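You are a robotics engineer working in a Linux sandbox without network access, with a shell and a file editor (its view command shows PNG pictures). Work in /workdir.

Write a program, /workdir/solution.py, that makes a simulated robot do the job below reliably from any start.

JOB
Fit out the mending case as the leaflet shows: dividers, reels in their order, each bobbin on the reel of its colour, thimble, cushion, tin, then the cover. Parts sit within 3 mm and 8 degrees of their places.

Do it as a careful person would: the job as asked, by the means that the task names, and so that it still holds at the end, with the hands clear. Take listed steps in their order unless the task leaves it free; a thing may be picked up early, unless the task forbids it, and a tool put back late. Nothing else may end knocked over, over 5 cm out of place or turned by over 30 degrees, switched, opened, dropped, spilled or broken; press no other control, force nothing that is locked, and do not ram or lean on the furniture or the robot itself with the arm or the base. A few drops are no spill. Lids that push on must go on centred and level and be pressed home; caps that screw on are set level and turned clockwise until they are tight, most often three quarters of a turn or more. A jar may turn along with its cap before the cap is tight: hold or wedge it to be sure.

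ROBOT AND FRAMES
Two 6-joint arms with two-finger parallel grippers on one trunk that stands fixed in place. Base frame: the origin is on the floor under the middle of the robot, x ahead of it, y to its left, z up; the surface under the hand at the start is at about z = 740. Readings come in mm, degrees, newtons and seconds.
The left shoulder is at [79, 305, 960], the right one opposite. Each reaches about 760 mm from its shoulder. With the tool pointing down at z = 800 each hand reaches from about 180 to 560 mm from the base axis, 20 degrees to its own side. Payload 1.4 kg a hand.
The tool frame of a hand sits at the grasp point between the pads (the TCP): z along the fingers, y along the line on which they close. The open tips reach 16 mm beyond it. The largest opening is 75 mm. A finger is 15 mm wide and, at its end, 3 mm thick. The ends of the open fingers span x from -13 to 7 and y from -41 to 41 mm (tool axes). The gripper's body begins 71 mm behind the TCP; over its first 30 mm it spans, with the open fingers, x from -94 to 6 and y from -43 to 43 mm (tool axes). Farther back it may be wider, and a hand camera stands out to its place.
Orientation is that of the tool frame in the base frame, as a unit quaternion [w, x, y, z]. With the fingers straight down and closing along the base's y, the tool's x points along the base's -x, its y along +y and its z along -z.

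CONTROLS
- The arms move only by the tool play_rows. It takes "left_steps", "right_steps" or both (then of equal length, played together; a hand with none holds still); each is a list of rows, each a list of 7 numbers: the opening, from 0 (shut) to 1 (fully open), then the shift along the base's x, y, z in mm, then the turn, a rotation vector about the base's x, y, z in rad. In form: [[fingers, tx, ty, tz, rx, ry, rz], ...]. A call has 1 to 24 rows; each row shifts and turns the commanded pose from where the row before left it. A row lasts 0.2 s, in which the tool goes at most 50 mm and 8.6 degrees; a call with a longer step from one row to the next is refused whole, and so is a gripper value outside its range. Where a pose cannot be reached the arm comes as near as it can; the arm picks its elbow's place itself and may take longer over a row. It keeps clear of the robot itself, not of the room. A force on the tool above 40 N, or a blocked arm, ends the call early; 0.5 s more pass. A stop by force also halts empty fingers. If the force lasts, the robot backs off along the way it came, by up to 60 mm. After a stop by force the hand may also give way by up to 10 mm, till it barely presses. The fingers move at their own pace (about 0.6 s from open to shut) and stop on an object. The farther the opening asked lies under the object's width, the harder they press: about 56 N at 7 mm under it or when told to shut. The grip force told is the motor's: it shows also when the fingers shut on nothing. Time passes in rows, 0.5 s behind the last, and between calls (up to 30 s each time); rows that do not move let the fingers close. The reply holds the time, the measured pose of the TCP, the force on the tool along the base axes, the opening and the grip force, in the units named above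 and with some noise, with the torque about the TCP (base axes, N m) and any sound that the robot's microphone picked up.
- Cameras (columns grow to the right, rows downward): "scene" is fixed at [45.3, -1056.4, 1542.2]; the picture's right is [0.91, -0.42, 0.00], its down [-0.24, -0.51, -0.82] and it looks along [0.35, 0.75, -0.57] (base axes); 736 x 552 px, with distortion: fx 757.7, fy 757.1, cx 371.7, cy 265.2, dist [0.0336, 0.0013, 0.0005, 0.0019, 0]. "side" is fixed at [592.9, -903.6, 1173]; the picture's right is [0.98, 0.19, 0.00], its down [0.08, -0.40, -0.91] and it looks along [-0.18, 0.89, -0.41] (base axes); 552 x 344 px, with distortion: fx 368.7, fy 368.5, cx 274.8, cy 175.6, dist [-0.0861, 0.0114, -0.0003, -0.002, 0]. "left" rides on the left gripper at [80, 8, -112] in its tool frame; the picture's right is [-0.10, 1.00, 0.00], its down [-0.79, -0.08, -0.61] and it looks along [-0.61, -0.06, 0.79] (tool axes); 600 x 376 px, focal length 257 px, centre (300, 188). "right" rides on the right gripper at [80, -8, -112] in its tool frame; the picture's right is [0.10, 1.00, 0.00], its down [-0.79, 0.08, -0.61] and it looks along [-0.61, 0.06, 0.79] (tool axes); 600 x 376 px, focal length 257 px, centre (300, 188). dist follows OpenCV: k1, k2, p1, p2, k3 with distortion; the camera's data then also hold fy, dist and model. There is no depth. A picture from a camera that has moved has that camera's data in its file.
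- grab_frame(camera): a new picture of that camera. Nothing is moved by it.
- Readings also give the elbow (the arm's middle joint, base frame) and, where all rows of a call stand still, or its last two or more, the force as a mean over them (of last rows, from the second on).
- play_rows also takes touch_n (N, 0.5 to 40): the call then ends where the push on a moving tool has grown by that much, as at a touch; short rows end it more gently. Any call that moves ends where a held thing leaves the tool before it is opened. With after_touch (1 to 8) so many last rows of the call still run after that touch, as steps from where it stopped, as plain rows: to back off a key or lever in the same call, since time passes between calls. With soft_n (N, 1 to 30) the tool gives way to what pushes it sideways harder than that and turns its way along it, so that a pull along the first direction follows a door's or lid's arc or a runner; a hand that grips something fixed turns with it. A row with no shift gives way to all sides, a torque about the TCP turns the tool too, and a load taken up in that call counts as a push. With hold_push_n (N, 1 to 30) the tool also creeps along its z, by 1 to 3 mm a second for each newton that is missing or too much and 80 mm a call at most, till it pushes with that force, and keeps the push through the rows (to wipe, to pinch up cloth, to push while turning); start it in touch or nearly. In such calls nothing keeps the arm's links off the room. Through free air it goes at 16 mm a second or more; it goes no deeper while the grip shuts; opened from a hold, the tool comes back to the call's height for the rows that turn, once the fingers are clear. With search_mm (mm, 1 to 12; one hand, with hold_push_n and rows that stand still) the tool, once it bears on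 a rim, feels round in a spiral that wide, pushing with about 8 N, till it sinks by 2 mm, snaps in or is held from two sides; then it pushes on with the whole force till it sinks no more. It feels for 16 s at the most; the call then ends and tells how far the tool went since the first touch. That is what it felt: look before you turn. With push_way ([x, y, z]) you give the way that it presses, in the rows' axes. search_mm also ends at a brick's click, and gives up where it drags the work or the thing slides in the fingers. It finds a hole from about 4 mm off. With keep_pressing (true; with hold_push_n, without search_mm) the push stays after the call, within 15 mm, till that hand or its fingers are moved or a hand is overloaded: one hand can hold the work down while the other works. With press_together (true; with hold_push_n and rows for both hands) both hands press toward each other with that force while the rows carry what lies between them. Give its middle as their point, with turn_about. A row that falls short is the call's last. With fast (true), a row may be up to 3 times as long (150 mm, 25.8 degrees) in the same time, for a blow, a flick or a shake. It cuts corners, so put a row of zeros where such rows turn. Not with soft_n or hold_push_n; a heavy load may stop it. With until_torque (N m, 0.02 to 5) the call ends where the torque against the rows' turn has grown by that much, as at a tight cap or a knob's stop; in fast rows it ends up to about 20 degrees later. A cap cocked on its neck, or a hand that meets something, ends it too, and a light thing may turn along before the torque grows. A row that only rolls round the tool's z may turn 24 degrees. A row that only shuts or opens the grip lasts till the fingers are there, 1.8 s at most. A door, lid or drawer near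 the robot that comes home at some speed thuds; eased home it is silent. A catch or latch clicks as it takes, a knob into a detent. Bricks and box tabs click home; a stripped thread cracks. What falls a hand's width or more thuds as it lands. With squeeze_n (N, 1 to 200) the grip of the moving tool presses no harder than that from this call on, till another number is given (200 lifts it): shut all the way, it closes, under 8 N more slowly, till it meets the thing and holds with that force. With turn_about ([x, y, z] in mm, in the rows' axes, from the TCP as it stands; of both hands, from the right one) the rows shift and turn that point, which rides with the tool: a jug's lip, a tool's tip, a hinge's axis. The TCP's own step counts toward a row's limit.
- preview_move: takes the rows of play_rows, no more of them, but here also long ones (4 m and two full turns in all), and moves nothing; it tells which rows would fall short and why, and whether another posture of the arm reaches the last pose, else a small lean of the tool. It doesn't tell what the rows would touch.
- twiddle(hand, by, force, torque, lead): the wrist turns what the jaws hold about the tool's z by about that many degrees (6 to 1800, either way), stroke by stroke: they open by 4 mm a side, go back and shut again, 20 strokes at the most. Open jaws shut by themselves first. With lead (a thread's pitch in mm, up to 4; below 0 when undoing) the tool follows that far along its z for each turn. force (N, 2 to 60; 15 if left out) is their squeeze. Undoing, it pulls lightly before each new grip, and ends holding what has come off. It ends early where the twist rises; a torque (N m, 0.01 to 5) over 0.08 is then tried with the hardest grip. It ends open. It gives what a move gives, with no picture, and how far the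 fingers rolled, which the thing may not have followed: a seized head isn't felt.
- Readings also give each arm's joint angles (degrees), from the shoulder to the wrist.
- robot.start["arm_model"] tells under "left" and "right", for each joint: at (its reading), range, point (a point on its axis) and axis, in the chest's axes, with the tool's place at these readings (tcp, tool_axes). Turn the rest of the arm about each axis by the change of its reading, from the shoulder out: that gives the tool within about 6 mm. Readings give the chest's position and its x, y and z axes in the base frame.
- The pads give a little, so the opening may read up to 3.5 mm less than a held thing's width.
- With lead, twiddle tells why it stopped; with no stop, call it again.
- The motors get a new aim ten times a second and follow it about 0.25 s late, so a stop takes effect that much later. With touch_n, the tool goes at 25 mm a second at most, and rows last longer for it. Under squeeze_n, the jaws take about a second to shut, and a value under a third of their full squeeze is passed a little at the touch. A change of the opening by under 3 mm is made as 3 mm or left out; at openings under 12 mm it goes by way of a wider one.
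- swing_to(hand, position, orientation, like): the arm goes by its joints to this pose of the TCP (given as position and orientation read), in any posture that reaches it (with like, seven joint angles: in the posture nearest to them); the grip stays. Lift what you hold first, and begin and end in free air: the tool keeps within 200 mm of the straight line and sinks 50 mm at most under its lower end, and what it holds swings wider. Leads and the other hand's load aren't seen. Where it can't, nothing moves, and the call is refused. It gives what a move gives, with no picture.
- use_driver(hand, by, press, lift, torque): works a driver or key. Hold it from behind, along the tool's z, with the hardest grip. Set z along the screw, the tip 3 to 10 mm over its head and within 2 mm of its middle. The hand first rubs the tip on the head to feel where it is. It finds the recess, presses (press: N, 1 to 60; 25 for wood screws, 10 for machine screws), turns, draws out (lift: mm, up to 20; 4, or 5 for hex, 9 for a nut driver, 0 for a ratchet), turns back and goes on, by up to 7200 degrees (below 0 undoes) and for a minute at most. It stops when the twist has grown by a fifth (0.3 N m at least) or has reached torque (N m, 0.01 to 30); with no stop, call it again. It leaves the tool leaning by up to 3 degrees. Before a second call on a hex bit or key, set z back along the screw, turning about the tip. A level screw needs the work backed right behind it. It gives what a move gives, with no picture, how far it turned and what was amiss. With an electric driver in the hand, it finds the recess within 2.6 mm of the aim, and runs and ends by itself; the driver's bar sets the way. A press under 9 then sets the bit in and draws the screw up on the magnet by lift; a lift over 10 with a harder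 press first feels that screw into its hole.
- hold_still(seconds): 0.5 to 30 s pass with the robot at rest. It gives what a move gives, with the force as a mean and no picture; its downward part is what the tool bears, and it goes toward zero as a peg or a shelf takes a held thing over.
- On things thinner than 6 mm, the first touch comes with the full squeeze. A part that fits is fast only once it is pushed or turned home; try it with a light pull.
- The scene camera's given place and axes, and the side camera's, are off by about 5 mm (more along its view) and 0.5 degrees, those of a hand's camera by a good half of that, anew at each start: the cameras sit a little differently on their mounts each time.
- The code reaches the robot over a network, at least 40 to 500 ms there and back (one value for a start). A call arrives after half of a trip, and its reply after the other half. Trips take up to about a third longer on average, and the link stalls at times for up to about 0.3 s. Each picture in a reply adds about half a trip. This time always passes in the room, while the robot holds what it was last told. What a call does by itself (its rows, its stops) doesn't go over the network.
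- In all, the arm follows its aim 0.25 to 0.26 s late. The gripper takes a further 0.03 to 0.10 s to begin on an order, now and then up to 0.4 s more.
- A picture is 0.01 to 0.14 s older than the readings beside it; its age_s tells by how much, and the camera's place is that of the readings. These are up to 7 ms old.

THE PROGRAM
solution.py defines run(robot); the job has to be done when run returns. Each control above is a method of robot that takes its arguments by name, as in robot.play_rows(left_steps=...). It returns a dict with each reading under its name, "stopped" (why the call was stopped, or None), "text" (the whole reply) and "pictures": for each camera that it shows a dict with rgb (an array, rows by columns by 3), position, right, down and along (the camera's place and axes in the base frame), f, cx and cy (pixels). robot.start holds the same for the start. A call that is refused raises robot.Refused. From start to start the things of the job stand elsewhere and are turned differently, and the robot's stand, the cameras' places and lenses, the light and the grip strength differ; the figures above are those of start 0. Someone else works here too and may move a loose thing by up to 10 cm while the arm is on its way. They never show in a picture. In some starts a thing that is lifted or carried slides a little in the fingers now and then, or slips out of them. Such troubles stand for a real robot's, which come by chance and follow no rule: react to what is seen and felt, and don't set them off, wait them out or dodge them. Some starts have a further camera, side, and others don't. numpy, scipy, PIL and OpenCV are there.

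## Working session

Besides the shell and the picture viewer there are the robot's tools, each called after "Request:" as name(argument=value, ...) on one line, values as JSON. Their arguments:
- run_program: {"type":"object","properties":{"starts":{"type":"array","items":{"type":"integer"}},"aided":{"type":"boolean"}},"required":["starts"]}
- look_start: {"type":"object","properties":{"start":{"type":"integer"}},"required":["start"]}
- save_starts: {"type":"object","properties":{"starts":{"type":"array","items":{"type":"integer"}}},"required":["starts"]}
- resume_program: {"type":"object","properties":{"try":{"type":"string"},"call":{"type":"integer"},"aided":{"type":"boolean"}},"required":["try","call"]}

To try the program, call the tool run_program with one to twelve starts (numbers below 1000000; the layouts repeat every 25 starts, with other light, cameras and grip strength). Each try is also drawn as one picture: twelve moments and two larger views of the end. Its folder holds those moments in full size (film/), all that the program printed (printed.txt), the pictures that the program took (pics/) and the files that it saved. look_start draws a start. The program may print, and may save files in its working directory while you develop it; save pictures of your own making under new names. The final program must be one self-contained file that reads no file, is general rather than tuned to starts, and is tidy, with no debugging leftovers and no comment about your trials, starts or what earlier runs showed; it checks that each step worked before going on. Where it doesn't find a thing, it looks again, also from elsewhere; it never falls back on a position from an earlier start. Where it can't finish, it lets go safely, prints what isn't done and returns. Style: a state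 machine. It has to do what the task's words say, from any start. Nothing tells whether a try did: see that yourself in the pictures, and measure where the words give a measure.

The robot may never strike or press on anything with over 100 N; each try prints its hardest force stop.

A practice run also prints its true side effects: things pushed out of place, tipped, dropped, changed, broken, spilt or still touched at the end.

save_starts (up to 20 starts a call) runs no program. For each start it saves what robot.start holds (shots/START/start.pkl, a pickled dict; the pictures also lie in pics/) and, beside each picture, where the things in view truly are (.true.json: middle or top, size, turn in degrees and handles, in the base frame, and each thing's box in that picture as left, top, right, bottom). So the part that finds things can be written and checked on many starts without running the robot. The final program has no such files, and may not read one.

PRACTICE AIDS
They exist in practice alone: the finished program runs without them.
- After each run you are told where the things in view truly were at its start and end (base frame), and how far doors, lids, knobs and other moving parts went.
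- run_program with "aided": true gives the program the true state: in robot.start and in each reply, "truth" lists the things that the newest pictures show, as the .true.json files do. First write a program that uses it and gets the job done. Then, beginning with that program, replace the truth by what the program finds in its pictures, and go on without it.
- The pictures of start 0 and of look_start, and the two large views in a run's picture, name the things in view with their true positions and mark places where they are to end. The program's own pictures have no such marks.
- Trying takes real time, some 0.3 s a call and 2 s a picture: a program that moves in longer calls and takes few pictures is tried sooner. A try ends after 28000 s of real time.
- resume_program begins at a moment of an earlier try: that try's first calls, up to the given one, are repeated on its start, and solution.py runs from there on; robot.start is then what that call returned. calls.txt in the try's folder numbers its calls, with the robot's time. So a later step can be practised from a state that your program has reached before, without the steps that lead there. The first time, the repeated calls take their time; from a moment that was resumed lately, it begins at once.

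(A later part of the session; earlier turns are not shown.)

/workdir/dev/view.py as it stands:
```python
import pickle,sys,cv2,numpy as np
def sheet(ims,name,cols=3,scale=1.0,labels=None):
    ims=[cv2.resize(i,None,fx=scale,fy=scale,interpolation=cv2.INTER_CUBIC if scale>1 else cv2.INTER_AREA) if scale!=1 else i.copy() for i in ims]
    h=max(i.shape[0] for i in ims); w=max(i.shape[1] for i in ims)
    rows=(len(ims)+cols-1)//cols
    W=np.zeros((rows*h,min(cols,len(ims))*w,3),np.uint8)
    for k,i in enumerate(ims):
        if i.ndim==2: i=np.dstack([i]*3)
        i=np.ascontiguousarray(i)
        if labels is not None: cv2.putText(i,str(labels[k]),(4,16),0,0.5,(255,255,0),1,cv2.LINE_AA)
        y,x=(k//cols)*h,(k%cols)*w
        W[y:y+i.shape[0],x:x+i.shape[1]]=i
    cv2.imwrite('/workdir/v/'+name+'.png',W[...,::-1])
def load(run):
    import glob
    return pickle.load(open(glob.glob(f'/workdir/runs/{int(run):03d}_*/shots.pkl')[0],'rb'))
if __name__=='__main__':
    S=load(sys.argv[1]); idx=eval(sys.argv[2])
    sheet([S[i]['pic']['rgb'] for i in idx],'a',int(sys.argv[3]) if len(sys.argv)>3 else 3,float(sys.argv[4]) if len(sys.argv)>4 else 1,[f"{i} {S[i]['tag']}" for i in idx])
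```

View /workdir/v/a.png

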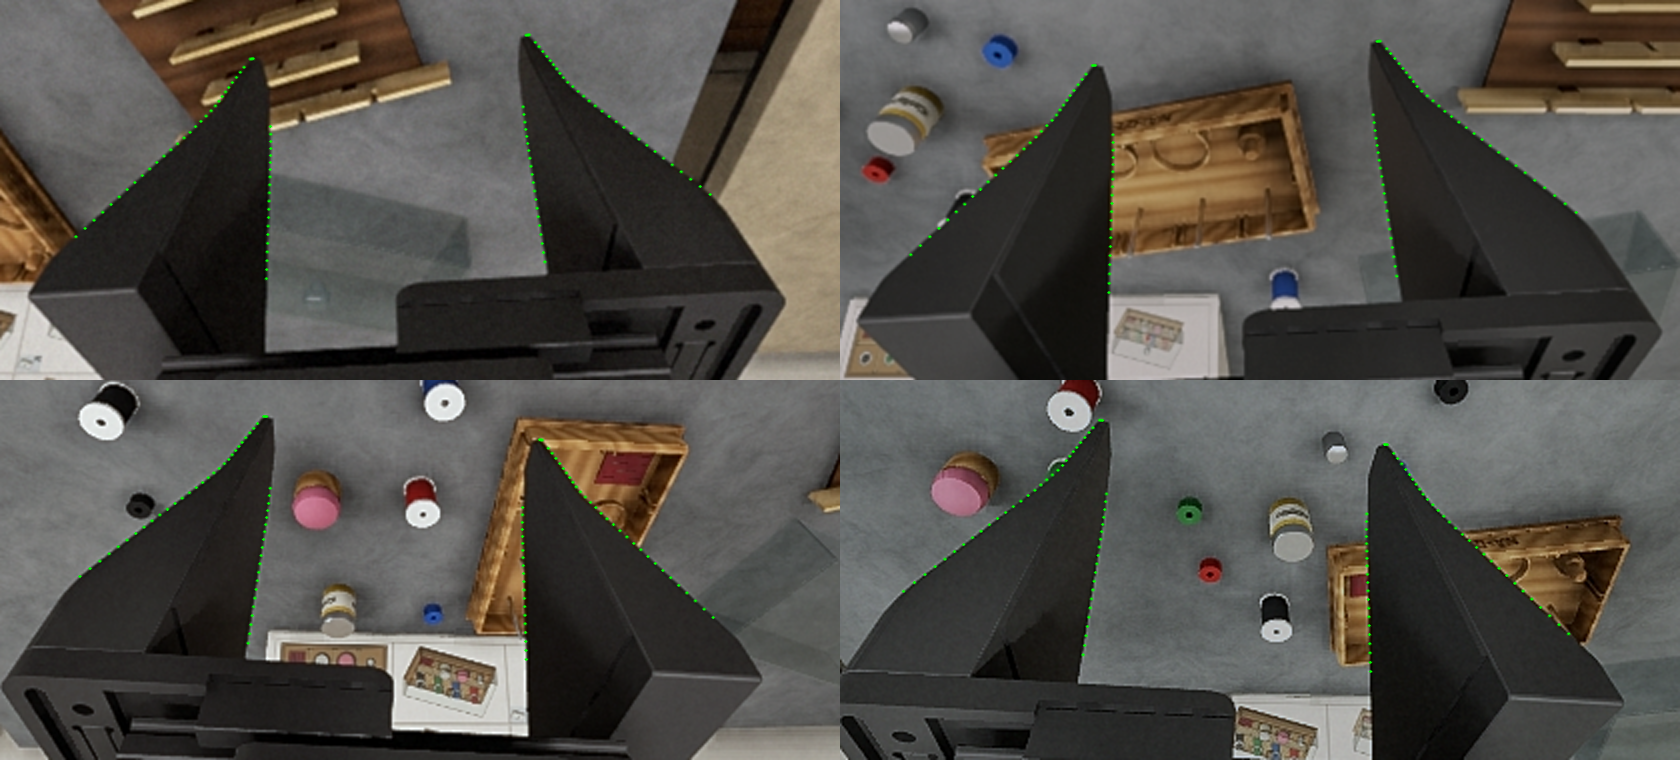

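```bash
cd /workdir; ls; ls dev dev/src runs; wc -l dev/*.py dev/src/*.py
```

```text
dev
pics
runs
shots
solution.py
start0
v
dev:
Ms4.pkl
Ms4b.pkl
__pycache__
fing.py
fit2.py
fitcase.py
harness.py
kfit.py
kfit2.py
kin.py
kin6.pkl
lay.py
lib.py
rect.py
src
t1.py
t2.py
t3.py
t4.py
track0.py
view.py

dev/src:
00_head.py
10_geometry.py
20_vision.py

runs:
003_start0
004_start2
005_start2
006_start21
006_start24
006_start9
007_start2
   12 dev/fing.py
   24 dev/fit2.py
   71 dev/fitcase.py
   50 dev/harness.py
   19 dev/kfit.py
   34 dev/kfit2.py
   39 dev/kin.py
   13 dev/lay.py
   52 dev/lib.py
   22 dev/rect.py
    8 dev/t1.py
   12 dev/t2.py
   28 dev/t3.py
   26 dev/t4.py
   41 dev/track0.py
   19 dev/view.py
    9 dev/src/00_head.py
   99 dev/src/10_geometry.py
  177 dev/src/20_vision.py
  755 total
```

```bash
cd /workdir; cat dev/src/*.py; cat dev/lib.py
```

```text
"""Fit out the mending case as its leaflet shows."""
import itertools

import cv2
import numpy as np
from numpy.linalg import norm
from scipy.optimize import least_squares
from scipy.spatial import ConvexHull
from scipy.spatial.transform import Rotation
# ---------------------------------------------------------------- geometry

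EX, EY, EZ = np.eye(3)
TABLE = 740.0


def turn(axis, degrees):
    return Rotation.from_rotvec(np.multiply.outer(degrees, axis), degrees=True).as_matrix()


def pose(position=(0, 0, 0), rotation=np.eye(3)):
    matrix = np.eye(4)
    matrix[:3, :3], matrix[:3, 3] = rotation, position
    return matrix


def standing(x, y, yaw=0.0, z=TABLE):
    return pose((x, y, z), turn(EZ, yaw))


def shifted(frame, offset):
    return pose(frame[:3, 3] + offset, frame[:3, :3])


def yaw_of(frame):
    return np.degrees(np.arctan2(frame[1, 0], frame[0, 0]))


def lean_of(frame):
    return np.degrees(np.arccos(np.clip(frame[2, 2], -1, 1)))


def wrap(degrees, period=360):
    return (degrees + period / 2) % period - period / 2


def inv(frame):
    return np.linalg.inv(frame)


def apply(frame, points):
    return np.asarray(points, float) @ frame[:3, :3].T + frame[:3, 3]


def from_twist(twist):
    """The pose for a turn (rotation vector, degrees) and a shift (mm)."""
    return pose(twist[3:], Rotation.from_rotvec(twist[:3], degrees=True).as_matrix())


def to_twist(frame):
    angles = Rotation.from_matrix(frame[..., :3, :3]).as_rotvec(degrees=True)
    return np.concatenate([angles, frame[..., :3, 3]], -1)


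def unit(vectors):
    return vectors / np.maximum(norm(vectors, axis=-1, keepdims=True), 1e-9)


def ring_directions(count):
    angles = np.arange(count) * 2 * np.pi / count
    return np.stack([np.cos(angles), np.sin(angles), np.zeros(count)], 1)


class Solid:
    """A convex body, as its corners and the planes of its faces."""

    def __init__(self, corners, planes=None):
        self.corners = np.asarray(corners, float)
        if planes is None:
            planes = np.unique(ConvexHull(self.corners).equations.round(5), axis=0)
        self.planes = planes

    @classmethod
    def box(cls, x, y, z):
        return cls(list(itertools.product(x, y, z)))

    @classmethod
    def round(cls, radius, z, centre=(0, 0)):
        rim = radius * ring_directions(16) + (*centre, 0)
        return cls(np.concatenate([rim + height * EZ for height in z]))

    def at(self, frame):
        return Solid(apply(frame, self.corners), self.planes @ inv(frame))

    def distance(self, points):
        return (points @ self.planes[:, :3].T + self.planes[:, 3]).max(-1)

    def hides(self, points, eye, margin=0.0):
        """Which of the points it hides from the eye, when it is grown by the margin."""
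        height = points @ self.planes[:, :3].T + self.planes[:, 3] - margin
        slope = unit(eye - points) @ self.planes[:, :3].T
        crossing = -height / np.where(np.abs(slope) < 1e-9, 1e-9, slope)
        enter = np.where(slope < 0, crossing, 0).max(1)
        leave = np.where(slope >= 0, crossing, np.inf).min(1)
        return np.minimum(leave, norm(eye - points, axis=1)) > np.maximum(enter, 0) + 0.3


def placed(solids, frame):
    return [solid.at(frame) for solid in solids]
# ---------------------------------------------------------------- pictures and edge fitting

# Mixes of red, green and blue, in units of the table's grey, that rise across an edge.
BRIGHT = np.array([0.4, 0.5, 0.1])
WOODY = np.array([0.9, 0.1, -0.9])
LIT_WOOD = np.array([0.9, 0.25, -0.65])
CRIMSON = np.array([0.6, -1.0, 0.2])
ANY_CHANGE = np.zeros(3)


class Picture:
    """A hand camera's picture, scaled so that the table is grey 1, with the camera's pose."""

    def __init__(self, data, camera, grey, hand):
        self.rgb = (data["rgb"] / grey).astype(np.float32)
        self.smooth = cv2.GaussianBlur(self.rgb, (0, 0), 0.6)
        self.camera, self.eye, self.to_camera = camera, camera[:3, 3], inv(camera)
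        self.focal, self.centre = data["f"], np.array([data["cx"], data["cy"]]) - 0.5
        self.size = np.array(self.rgb.shape[1::-1])
        self.hand = hand

    def project(self, points):
        local = apply(self.to_camera, points)
        return local[..., :2] / np.maximum(local[..., 2:], 1.0) * self.focal + self.centre

    def on_plane(self, pixels, z):
        flat = (np.asarray(pixels, float) - self.centre) / self.focal
        rays = np.concatenate([flat, np.ones_like(flat[..., :1])], -1) @ self.camera[:3, :3].T
        return self.eye + rays * (z - self.eye[2]) / np.minimum(rays[..., 2:], -1e-3)

    def shows(self, points, others=(), margin=1.5):
        """Which points lie inside the picture and behind neither the hand nor the others."""
        pixels = self.project(points)
        shown = ((pixels > 2) & (pixels < self.size - 3)).all(1)
        for solid in [*self.hand, *others]:
            if shown.any():
                shown[shown] = ~solid.hides(points[shown], self.eye, margin)
        return shown

    def sample(self, pixels, image=None):
        pixels = pixels.astype(np.float32)
        return cv2.remap(self.smooth if image is None else image, pixels[..., 0], pixels[..., 1],
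                         cv2.INTER_CUBIC, borderMode=cv2.BORDER_REPLICATE)

    def mask(self, solids, grow=0):
        mask = np.zeros(self.size[::-1], np.uint8)
        for solid in solids:
            if apply(self.to_camera, solid.corners)[:, 2].min() > 5:
                outline = cv2.convexHull(self.project(solid.corners).round().astype(np.int32))
                cv2.fillConvexPoly(mask, outline, 1)
        return cv2.dilate(mask, np.ones((2 * grow + 1,) * 2, np.uint8)) > 0


def edge_samples(points, along, inward, colour, faces):
    """Rows of: point, direction, way into its own face, colour mix, two normals to be faced."""
    fields = np.broadcast_arrays(points, along, inward, colour, faces[0], faces[-1])
    return np.stack(fields, 1).astype(float)


def line(start, end, inward, colour, faces=(EZ,), step=4.0):
    start, end = np.array(start, float), np.array(end, float)
    count = max(1, round(norm(end - start) / step))
    points = start + np.outer((np.arange(count) + 0.5) / count, end - start)
    return edge_samples(points, unit(end - start), inward, colour, faces)


def circle(centre, radius, inward, colour, faces=((0, 1),), count=36):
    """A level circle; inward and the normals are given as (outward, upward) pairs."""
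    out = ring_directions(count)
    inward, *faces = [a * out + b * EZ for a, b in (inward, *faces)]
    return edge_samples(centre + radius * out, np.cross(EZ, out), inward, colour, faces)


def rectangle(x, y, z, inward, colour, faces=((0, 1),), step=4.0):
    """A level rectangle; inward and the normals are given as (outward, upward) pairs."""
    corners = [(x[0], y[0], z), (x[1], y[0], z), (x[1], y[1], z), (x[0], y[1], z)]
    sides = []
    for k, out in enumerate((-EY, EX, EY, -EX)):
        way, *normals = [a * out + b * EZ for a, b in (inward, *faces)]
        sides.append(line(corners[k], corners[(k + 1) % 4], way, colour, normals, step))
    return np.concatenate(sides)


class Model:
    """A rigid thing: its edges, the solids that hide some of them, and its round flanks."""

    def __init__(self, edges, solids=(), flanks=()):
        self.edges, self.solids, self.flanks = np.concatenate(edges), list(solids), flanks

    def edges_seen_from(self, eye):
        edges = [self.edges]
        for (r0, z0), (r1, z1), colour in self.flanks:
            spread = np.degrees(np.arccos(min(1.0, r0 / max(norm(eye[:2]), 1e-6))))
            for side in (-1, 1):
                out = turn(EZ, side * spread) @ unit(eye * (1, 1, 0))
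                edges.append(line(r0 * out + z0 * EZ, r1 * out + z1 * EZ, -out, colour,
                                  (unit(eye),), 2.0))
        edges = np.concatenate(edges)
        facing = (edges[:, 4:] * unit(eye - edges[:, 0])[:, None]).sum(2)
        edges = edges[(facing > 0.02).all(1)]
        for solid in self.solids:
            edges = edges[~solid.hides(edges[:, 0], eye)]
        return edges


def find_edges(picture, edges, frame, reach):
    """Search up to reach pixels across each edge sample: place, normal, strength."""
    pixels, along, inward = (picture.project(apply(frame, edges[:, 0] + 0.1 * way))
                             for way in (0, edges[:, 1], edges[:, 2]))
    along = unit(along - pixels)
    normal = along[:, ::-1] * (-1, 1)
    normal *= np.where(((inward - pixels) * normal).sum(1) < 0, -1, 1)[:, None]
    step = 0.25 if reach < 5 else 0.5
    across = np.arange(-reach - 1, reach + 1.01, step)
    profile = np.mean([picture.sample((pixels + k * along)[:, None]
                                      + across[:, None] * normal[:, None])
                       for k in (-1.5, 0, 1.5)], 0)
    span = round(1 / step)
    change, across = profile[:, span:] - profile[:, :-span], across[span // 2:-span // 2]
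    rise = np.where(edges[:, 3].any(1)[:, None], (change * edges[:, None, 3]).sum(2),
                    norm(change, axis=2) / np.sqrt(3))
    low, mid, high = rise[:, :-2], rise[:, 1:-1], rise[:, 2:]
    merit = np.where((mid >= low) & (mid > high), np.maximum(mid, 0), 0)
    best = (np.arange(len(edges)), np.argmax(merit * np.exp(-(across[1:-1] / reach) ** 2), 1))
    bend = np.minimum(low[best] - 2 * mid[best] + high[best], -1e-9)
    offset = across[1:-1][best[1]] + step * np.clip((low[best] - high[best]) / bend / 2, -1, 1)
    return pixels + offset[:, None] * normal, normal, merit[best]


class Fit:
    """A model's pose, fitted to the edges in pictures.

    spread is how far the guess may be off (degrees, mm, in the model's axes); support is the
    share of the edge samples in view that were found, and count their number.
    """

    def __init__(self, pictures, model, guess, spread, reaches=(6, 3, 2), others=(), faint=0.05):
        self.pose, self.support, self.count = guess, 0.0, 0
        self.information = np.zeros((6, 6))
        prior = np.diag(1 / np.square(np.asarray(spread, float)))
        for reach in reaches:
            found, in_view = self._measure(pictures, model, reach, others, faint)
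            if not found:
                self.support, self.count = 0.0, 0
                return
            for scale in np.maximum(0.5, reach * np.array([0.5, 0.3, 0.2, 0.15])):
                error, slope, trust = map(np.concatenate, zip(*map(self._errors, found)))
                weight = trust / (1 + (error / scale) ** 2) ** 2 / max(1.0, 2 * scale) ** 2
                self.information = (slope.T * weight) @ slope
                pull = slope.T @ (weight * error) + prior @ to_twist(inv(guess) @ self.pose)
                self.pose = self.pose @ from_twist(-np.linalg.solve(self.information + prior, pull))
            self.count = int((np.abs(error) < 0.8).sum())
            self.support = self.count / in_view

    def _measure(self, pictures, model, reach, others, faint):
        found, in_view = [], 0
        for picture in pictures:
            edges = model.edges_seen_from(apply(inv(self.pose), picture.eye))
            edges = edges[picture.shows(apply(self.pose, edges[:, 0]), others)]
            in_view += len(edges)
            if len(edges):
                pixels, normal, strength = find_edges(picture, edges, self.pose, reach)
                keep = strength > faint / 2
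                trust = np.minimum(1, strength / (3 * faint))
                if keep.any():
                    found.append((picture, edges[keep, 0], pixels[keep], normal[keep], trust[keep]))
        return found, in_view

    def _errors(self, found):
        picture, points, pixels, normal, trust = found
        to_camera = picture.to_camera @ self.pose
        local = apply(to_camera, points)
        flat = local[:, :2] / local[:, 2:]
        error = ((flat * picture.focal + picture.centre - pixels) * normal).sum(1)
        push = np.c_[normal, -(flat * normal).sum(1)] * picture.focal / local[:, 2:]
        push = push @ to_camera[:3, :3]
        return error, np.c_[np.radians(np.cross(points, push)), push], trust
import glob as _g,os as _o
for _f in sorted(_g.glob('/workdir/dev/src/*.py')): exec(compile(open(_f).read(),_f,'exec'))
import pickle
from view import sheet,load
np.set_printoptions(precision=2,suppress=True,linewidth=200)
def campose(p):
    R=np.array([p['right'],p['down'],p['along']]).T
    return pose(p['position'],Rotation.from_matrix(R).as_matrix())
def overlay(pic,items,scale=2,box=None,gain=110):
    """items: (model,frame,colour[,others])"""
    if box is None: box=(0,0,*pic.size)
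    x0,y0,x1,y1=[int(v) for v in box]; x0=max(x0,0); y0=max(y0,0)
    img=cv2.resize(np.clip(pic.rgb[y0:y1,x0:x1]*gain,0,255).astype(np.uint8),None,fx=scale,fy=scale,interpolation=cv2.INTER_CUBIC)
    for model,frame,col,*o in items:
        if isinstance(model,np.ndarray): P=apply(frame,model)
        else:
            e=model.edges_seen_from(apply(inv(frame),pic.eye)); P=apply(frame,e[:,0]); P=P[pic.shows(P,*o)]
        for u in (pic.project(P)-[x0,y0]+.5)*scale-.5:
            if np.abs(u).max()<1e4: cv2.circle(img,(int(u[0]*16),int(u[1]*16)),14,col,-1,cv2.LINE_AA,4)
    return img
def around(pic,point,r=45):
    u=pic.project(np.array(point,float)); u=np.clip(u,r,pic.size-r); return (*(u-r),*(u+r))
def param_fit(builder,G,keys,obs,reaches=(4,3,2,2,1.5),faint=.05,prior=.02):
    """obs: list of [pictures, pose, spread]; edges index must be stable under parameter changes"""
    G=dict(G); G0=dict(G)
    for reach in reaches:
        m=builder(G); data=[]
        for o in obs:
            o.append(o[1]) if len(o)==3 else None
            o[1]=Fit(o[0],m,o[1],o[2],(reach,),faint=faint).pose
            d=[]
            for p in o[0]:
                eye=apply(inv(o[1]),p.eye); e=m.edges_seen_from(eye); e=e[p.shows(apply(o[1],e[:,0]))]
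                if not len(e): continue
                u,n,s=find_edges(p,e,o[1],reach); k=s>faint/2
                dP=[]
                for key in keys:
                    g=dict(G); g[key]+=.01; m2=builder(g); m2.solids=[]; e2=m2.edges_seen_from(eye)
                    j=np.argmin(norm(e[:,None,0]-e2[None,:,0],axis=2)+norm(e[:,None,2]-e2[None,:,2],axis=2),1); x=(e2[j,0]-e[:,0])/.01; x[norm(x,axis=1)>5]=0; dP.append(x[k])
                d.append((p,e[k,0],u[k],n[k],np.minimum(1,s[k]/3/faint),np.array(dP)))
            data.append(d)
        def f(v):
            r=[(np.array([G[k]-G0[k] for k in keys])+v[:len(keys)])*prior]
            for i,(o,d) in enumerate(zip(obs,data)):
                T=o[1]@from_twist(v[len(keys)+6*i:][:6]); r.append(.3*to_twist(inv(o[3])@T)/o[2])
                for p,P,u,n,w,dP in d: r.append(((p.project(apply(T,P+np.tensordot(v[:len(keys)],dP,1)))-u)*n).sum(1)*w)
            return np.concatenate(r)
        s=least_squares(f,np.zeros(len(keys)+6*len(obs)),loss='cauchy',f_scale=max(.4,reach/5),x_scale='jac',max_nfev=12)
        for k,x in zip(keys,s.x): G[k]+=x
        for i,o in enumerate(obs): o[1]=o[1]@from_twist(s.x[len(keys)+6*i:][:6])
    print('median',np.median(np.abs(s.fun)).round(3),{k:round(float(G[k]),2) for k in keys})
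    return G
```

```bash
cd /workdir; cat dev/kin.py dev/harness.py dev/view.py dev/kfit2.py dev/t4.py
```

```text
import numpy as np
from scipy.spatial.transform import Rotation as Rot
rad=np.radians; deg=np.degrees
def rx(a): return Rot.from_rotvec([rad(a),0,0]).as_matrix()
def ry(a): return Rot.from_rotvec([0,rad(a),0]).as_matrix()
def rz(a): return Rot.from_rotvec([0,0,rad(a)]).as_matrix()
def pose(R=np.eye(3),p=(0,0,0)):
    T=np.eye(4); T[:3,:3]=R; T[:3,3]=p; return T
def inv(T):
    return pose(T[:3,:3].T,-T[:3,:3].T@T[:3,3])
SIDE={'left':1,'right':-1}
L1,L2,BEND,L3,TOOL=264.0,252.2,13.76,74.0,np.array([44.0,0,166.3])
def ik(side,T):
    R,p=T[:3,:3],T[:3,3]
    w=p-R@TOOL-np.array([60,300*SIDE[side],960])
    a1=deg(np.arctan2(w[1],w[0]))
    pitch,a5,a6=Rot.from_matrix(rz(-a1)@R).as_euler('YXZ',degrees=True)
    pitch%=360
    r=np.hypot(w[0],w[1])-20-L3*np.sin(rad(pitch)); z=w[2]-L3*np.cos(rad(pitch))
    d=np.hypot(r,z)
    c=(d*d-L1*L1-L2*L2)/(2*L1*L2)
    e=np.arccos(np.clip(c,-1,1))
    a2=deg(np.arctan2(r,z)-np.arctan2(L2*np.sin(e),L1+L2*np.cos(e)))
    a3=deg(e)+BEND
    return np.array([a1,a2,a3,pitch-a2-a3,a5,a6]),d
def fk(side,q):
    a1,a2,a3,a4,a5,a6=q
    p=a2+a3+a4
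    v=np.array([20.,0,0])+ry(a2)@[0,0,L1]+ry(a2+a3-BEND)@[0,0,L2]+ry(p)@[0,0,L3]
    R=rz(a1)@ry(p)@rx(a5)@rz(a6)
    return pose(R,np.array([60,300*SIDE[side],960])+rz(a1)@v+R@TOOL)
def read_pose(r,side):
    q=r[side+'_orientation']
    return pose(Rot.from_quat([q[1],q[2],q[3],q[0]]).as_matrix(),r[side+'_position'])
def down(yaw=0,tilt=0): return rz(yaw)@ry(180-tilt)
def cam_pose(p):
    R=np.array([p['right'],p['down'],p['along']]).T
    u,_,v=np.linalg.svd(R)
    return pose(u@v,p['position'])
import pickle, os, time
from kin import *
class Arm:
    def __init__(s,bot,side):
        s.bot=bot; s.side=side; s.grip=1.0
    @property
    def T(s): return read_pose(s.bot.last,s.side)
    def rows(s,A,B,step=45,turn=7.5,joint=False):
        out=[]
        if joint:
            qa,qb=ik(s.side,A)[0],ik(s.side,B)[0]
            n=1
            while True:
                P=[A]+[fk(s.side,qa+(qb-qa)*k/n) for k in range(1,n)]+[B]
                if all(np.linalg.norm(b[:3,3]-a[:3,3])<=step and Rot.from_matrix(b[:3,:3]@a[:3,:3].T).magnitude()<=rad(turn) for a,b in zip(P,P[1:])): break
                n+=1
            return [[s.grip,*(b[:3,3]-a[:3,3]),*Rot.from_matrix(b[:3,:3]@a[:3,:3].T).as_rotvec()] for a,b in zip(P,P[1:])]
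        d=B[:3,3]-A[:3,3]; w=Rot.from_matrix(B[:3,:3]@A[:3,:3].T).as_rotvec()
        n=int(max(1,np.ceil(np.linalg.norm(d)/step),np.ceil(deg(np.linalg.norm(w))/turn)))
        return [[s.grip,*(d/n),*(w/n)]]*n
    def play(s,rows,**kw):
        rows=[[float(x) for x in r] for r in rows]
        for i in range(0,len(rows),24):
            r=s.bot.call('play_rows',**{s.side+'_steps':rows[i:i+24]},**kw)
            if r['stopped']: s.bot.log('STOP',r['stopped']); break
        return r
    def go(s,B,step=45,turn=7.5,joint=False,**kw):
        return s.play(s.rows(s.T,B,step,turn,joint),**kw)
    def by(s,d,step=45,**kw):
        B=s.T; B[:3,3]+=d
        return s.go(B,step,**kw)
    def jaws(s,g,**kw):
        s.grip=g; return s.play([[g,0,0,0,0,0,0]],**kw)
    def shot(s,tag=''): return s.bot.shot(s.side,tag)
class Bot:
    def __init__(s,robot):
        s.robot=robot; s.last=robot.start; s.left=Arm(s,'left'); s.right=Arm(s,'right'); s.shots=[]; s.f=open('log.txt','w')
    def log(s,*a):
        print(*a,file=s.f,flush=True)
    def call(s,name,**kw):
        r=getattr(s.robot,name)(**kw)
        if 'left_position' in r: s.last=r
        return r
    def shot(s,cam,tag=''):
        r=s.robot.grab_frame(camera=cam)
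        d=dict(tag=tag,cam=cam,pic=r['pictures'][cam],truth=r.get('truth'),read={k:v for k,v in s.last.items() if k not in('pictures','text','truth')})
        s.shots.append(d); return d
    def save(s):
        pickle.dump(s.shots,open('shots.pkl','wb'))
np.set_printoptions(precision=2,suppress=True,linewidth=200)
import pickle,sys,cv2,numpy as np
def sheet(ims,name,cols=3,scale=1.0,labels=None):
    ims=[cv2.resize(i,None,fx=scale,fy=scale,interpolation=cv2.INTER_CUBIC if scale>1 else cv2.INTER_AREA) if scale!=1 else i.copy() for i in ims]
    h=max(i.shape[0] for i in ims); w=max(i.shape[1] for i in ims)
    rows=(len(ims)+cols-1)//cols
    W=np.zeros((rows*h,min(cols,len(ims))*w,3),np.uint8)
    for k,i in enumerate(ims):
        if i.ndim==2: i=np.dstack([i]*3)
        i=np.ascontiguousarray(i)
        if labels is not None: cv2.putText(i,str(labels[k]),(4,16),0,0.5,(255,255,0),1,cv2.LINE_AA)
        y,x=(k//cols)*h,(k%cols)*w
        W[y:y+i.shape[0],x:x+i.shape[1]]=i
    cv2.imwrite('/workdir/v/'+name+'.png',W[...,::-1])
def load(run):
    import glob
    return pickle.load(open(glob.glob(f'/workdir/runs/{int(run):03d}_*/shots.pkl')[0],'rb'))
if __name__=='__main__':
    S=load(sys.argv[1]); idx=eval(sys.argv[2])
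    sheet([S[i]['pic']['rgb'] for i in idx],'a',int(sys.argv[3]) if len(sys.argv)>3 else 3,float(sys.argv[4]) if len(sys.argv)>4 else 1,[f"{i} {S[i]['tag']}" for i in idx])
from track0 import *
import pickle
np.set_printoptions(precision=2,suppress=True,linewidth=200)
out=pickle.load(open('kin6.pkl','rb'))
def logm(T): return np.r_[Rot.from_matrix(T[:3,:3]).as_rotvec(degrees=True),T[:3,3]]
def ex(v): return pose(Rot.from_rotvec(v[:3],degrees=True).as_matrix(),v[3:])
def torque(q):
    a2,a3,a4,a5=q[1:5]; s2=np.sin(rad(a2)); s3=np.sin(rad(a2+a3-BEND)); s4=np.sin(rad(a2+a3+a4))
    return s2,s3,s4,np.sin(rad(a5))*np.cos(rad(a2+a3+a4))
def model(side,q,v,mode,d):
    dq=v[:6].copy()
    s2,s3,s4,s5=torque(q)
    if 'flex' in mode: dq+=[0,v[18]*s2,0,v[19]*s4,v[20]*s5,0]; dq[1]+=v[21]*(s3-1); dq[2]+=v[22]*(s3-1)
    if 'gain' in mode: dq+=v[23:29]*(q-[0,40,70,70,0,0])/57
    if 'lash' in mode: dq+=v[29:35]*np.sign(d)
    T=fk(side,q+dq)
    if 'base' in mode: 
        B=pose(np.eye(3),[60,300*SIDE[side],960]); T=B@ex(v[12:18])@inv(B)@T
    return T
for st,(C,D) in out.items():
  for side in ('right','left'):
    d=[x for x in D if x['cam']==side]
    Q=np.array([ik(side,x['read'])[0] for x in d]); dQ=np.diff(Q,axis=0,prepend=Q[:1])
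    X=inv(d[0]['read'])@d[0]['camread']
    for mode in ('','base','flex','flex base','flex base gain','flex base gain lash'):
        def f(v):
            r=[]
            for x,q,dd in zip(d,Q,dQ):
                T=model(side,q,v,mode,dd)@X@ex(v[6:12])
                r.append(logm(inv(C)@T@x['M'])*[5,5,5,1,1,1])
            return np.r_[np.ravel(r),v[:6]*.01,v[6:12]/[.3,.3,.3,3,3,3]*.3,v[12:]*.03]
        o=least_squares(f,np.zeros(35),loss='soft_l1',f_scale=.7)
        r=o.fun[:6*len(d)].reshape(-1,6)/[5,5,5,1,1,1]
        print(st,side,f'{mode:20s}',np.sqrt((r**2).mean(0)),'|',o.x[:6] if mode in('flex','flex base') else '',o.x[6:12] if mode=='flex base' else '',o.x[12:23] if mode=='flex base' else '',o.x[23:] if 'lash' in mode else '')
from lib import *
from kin import read_pose
OZ=[10,5,0,-10,-20,-30,-40,-50]; IZ=[8,3,-4,-12,-20,-30]
G={f'o{z}':v for z,v in zip(OZ,[3.2,4.5,5.1,7,10.5,14.2,18.7,22.5])}; G.update({f'i{z}':v for z,v in zip(IZ,[-8,-13,-17.7,-23.3,-29.7,-36.4])}); G['tip']=13.
def build(g):
    E=[]
    for s in (-1,1):
        P=[(6,s*(37.5+g[f'o{z}']),z) for z in OZ]
        E+=[line(a,b,-s*EY,-BRIGHT,(-EZ,),2.1) for a,b in zip(P,P[1:])]
        P=[(g[f'i{z}'],s*37.5,z) for z in IZ]
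        E+=[line(a,b,EX,-BRIGHT,(-EZ,),2.17) for a,b in zip(P,P[1:])]
        E+=[line((6,s*38.3,g['tip']),(6,s*39.5,g['tip']),-EZ,-BRIGHT,(-EZ,),.4)]
    return Model(E)
obs=[]
for side,sg in (('left',1),('right',-1)):
    X=pose((80,8*sg,-111.5),Rotation.from_euler('ZYX',[90+5.6*sg,0,-37.73],degrees=True).as_matrix())
    for s in range(25):
        d=pickle.load(open(f'../shots/{s}/start.pkl','rb'))['pictures'][side]
        p=Picture(d,X,np.median(d['rgb'][60:150],(0,1)),[])
        f=Fit([p],build(G),np.eye(4),[.3,.3,.3,3,3,3],(10,6,3,2))
        if f.support>.6: obs.append([[p],f.pose,np.array([.25,.25,.25,3,3,3]),np.eye(4)])
print(len(obs))
G=param_fit(build,G,list(G),obs[::2],(2,1.5,1.5))
F=[Fit(o[0],build(G),np.eye(4),[.2,.2,.2,3,3,3],(10,6,3,2)) for o in obs]
T=np.array([to_twist(f.pose) for f in F]); print(T[:25].mean(0),T[25:].mean(0),T.std(0),np.array([f.support for f in F]))
sheet([overlay(o[0][0],[(build(G),f.pose,(0,255,0))],2,(100,130,520,320)) for o,f in list(zip(obs,F))[::12][:4]],'a',2)
```

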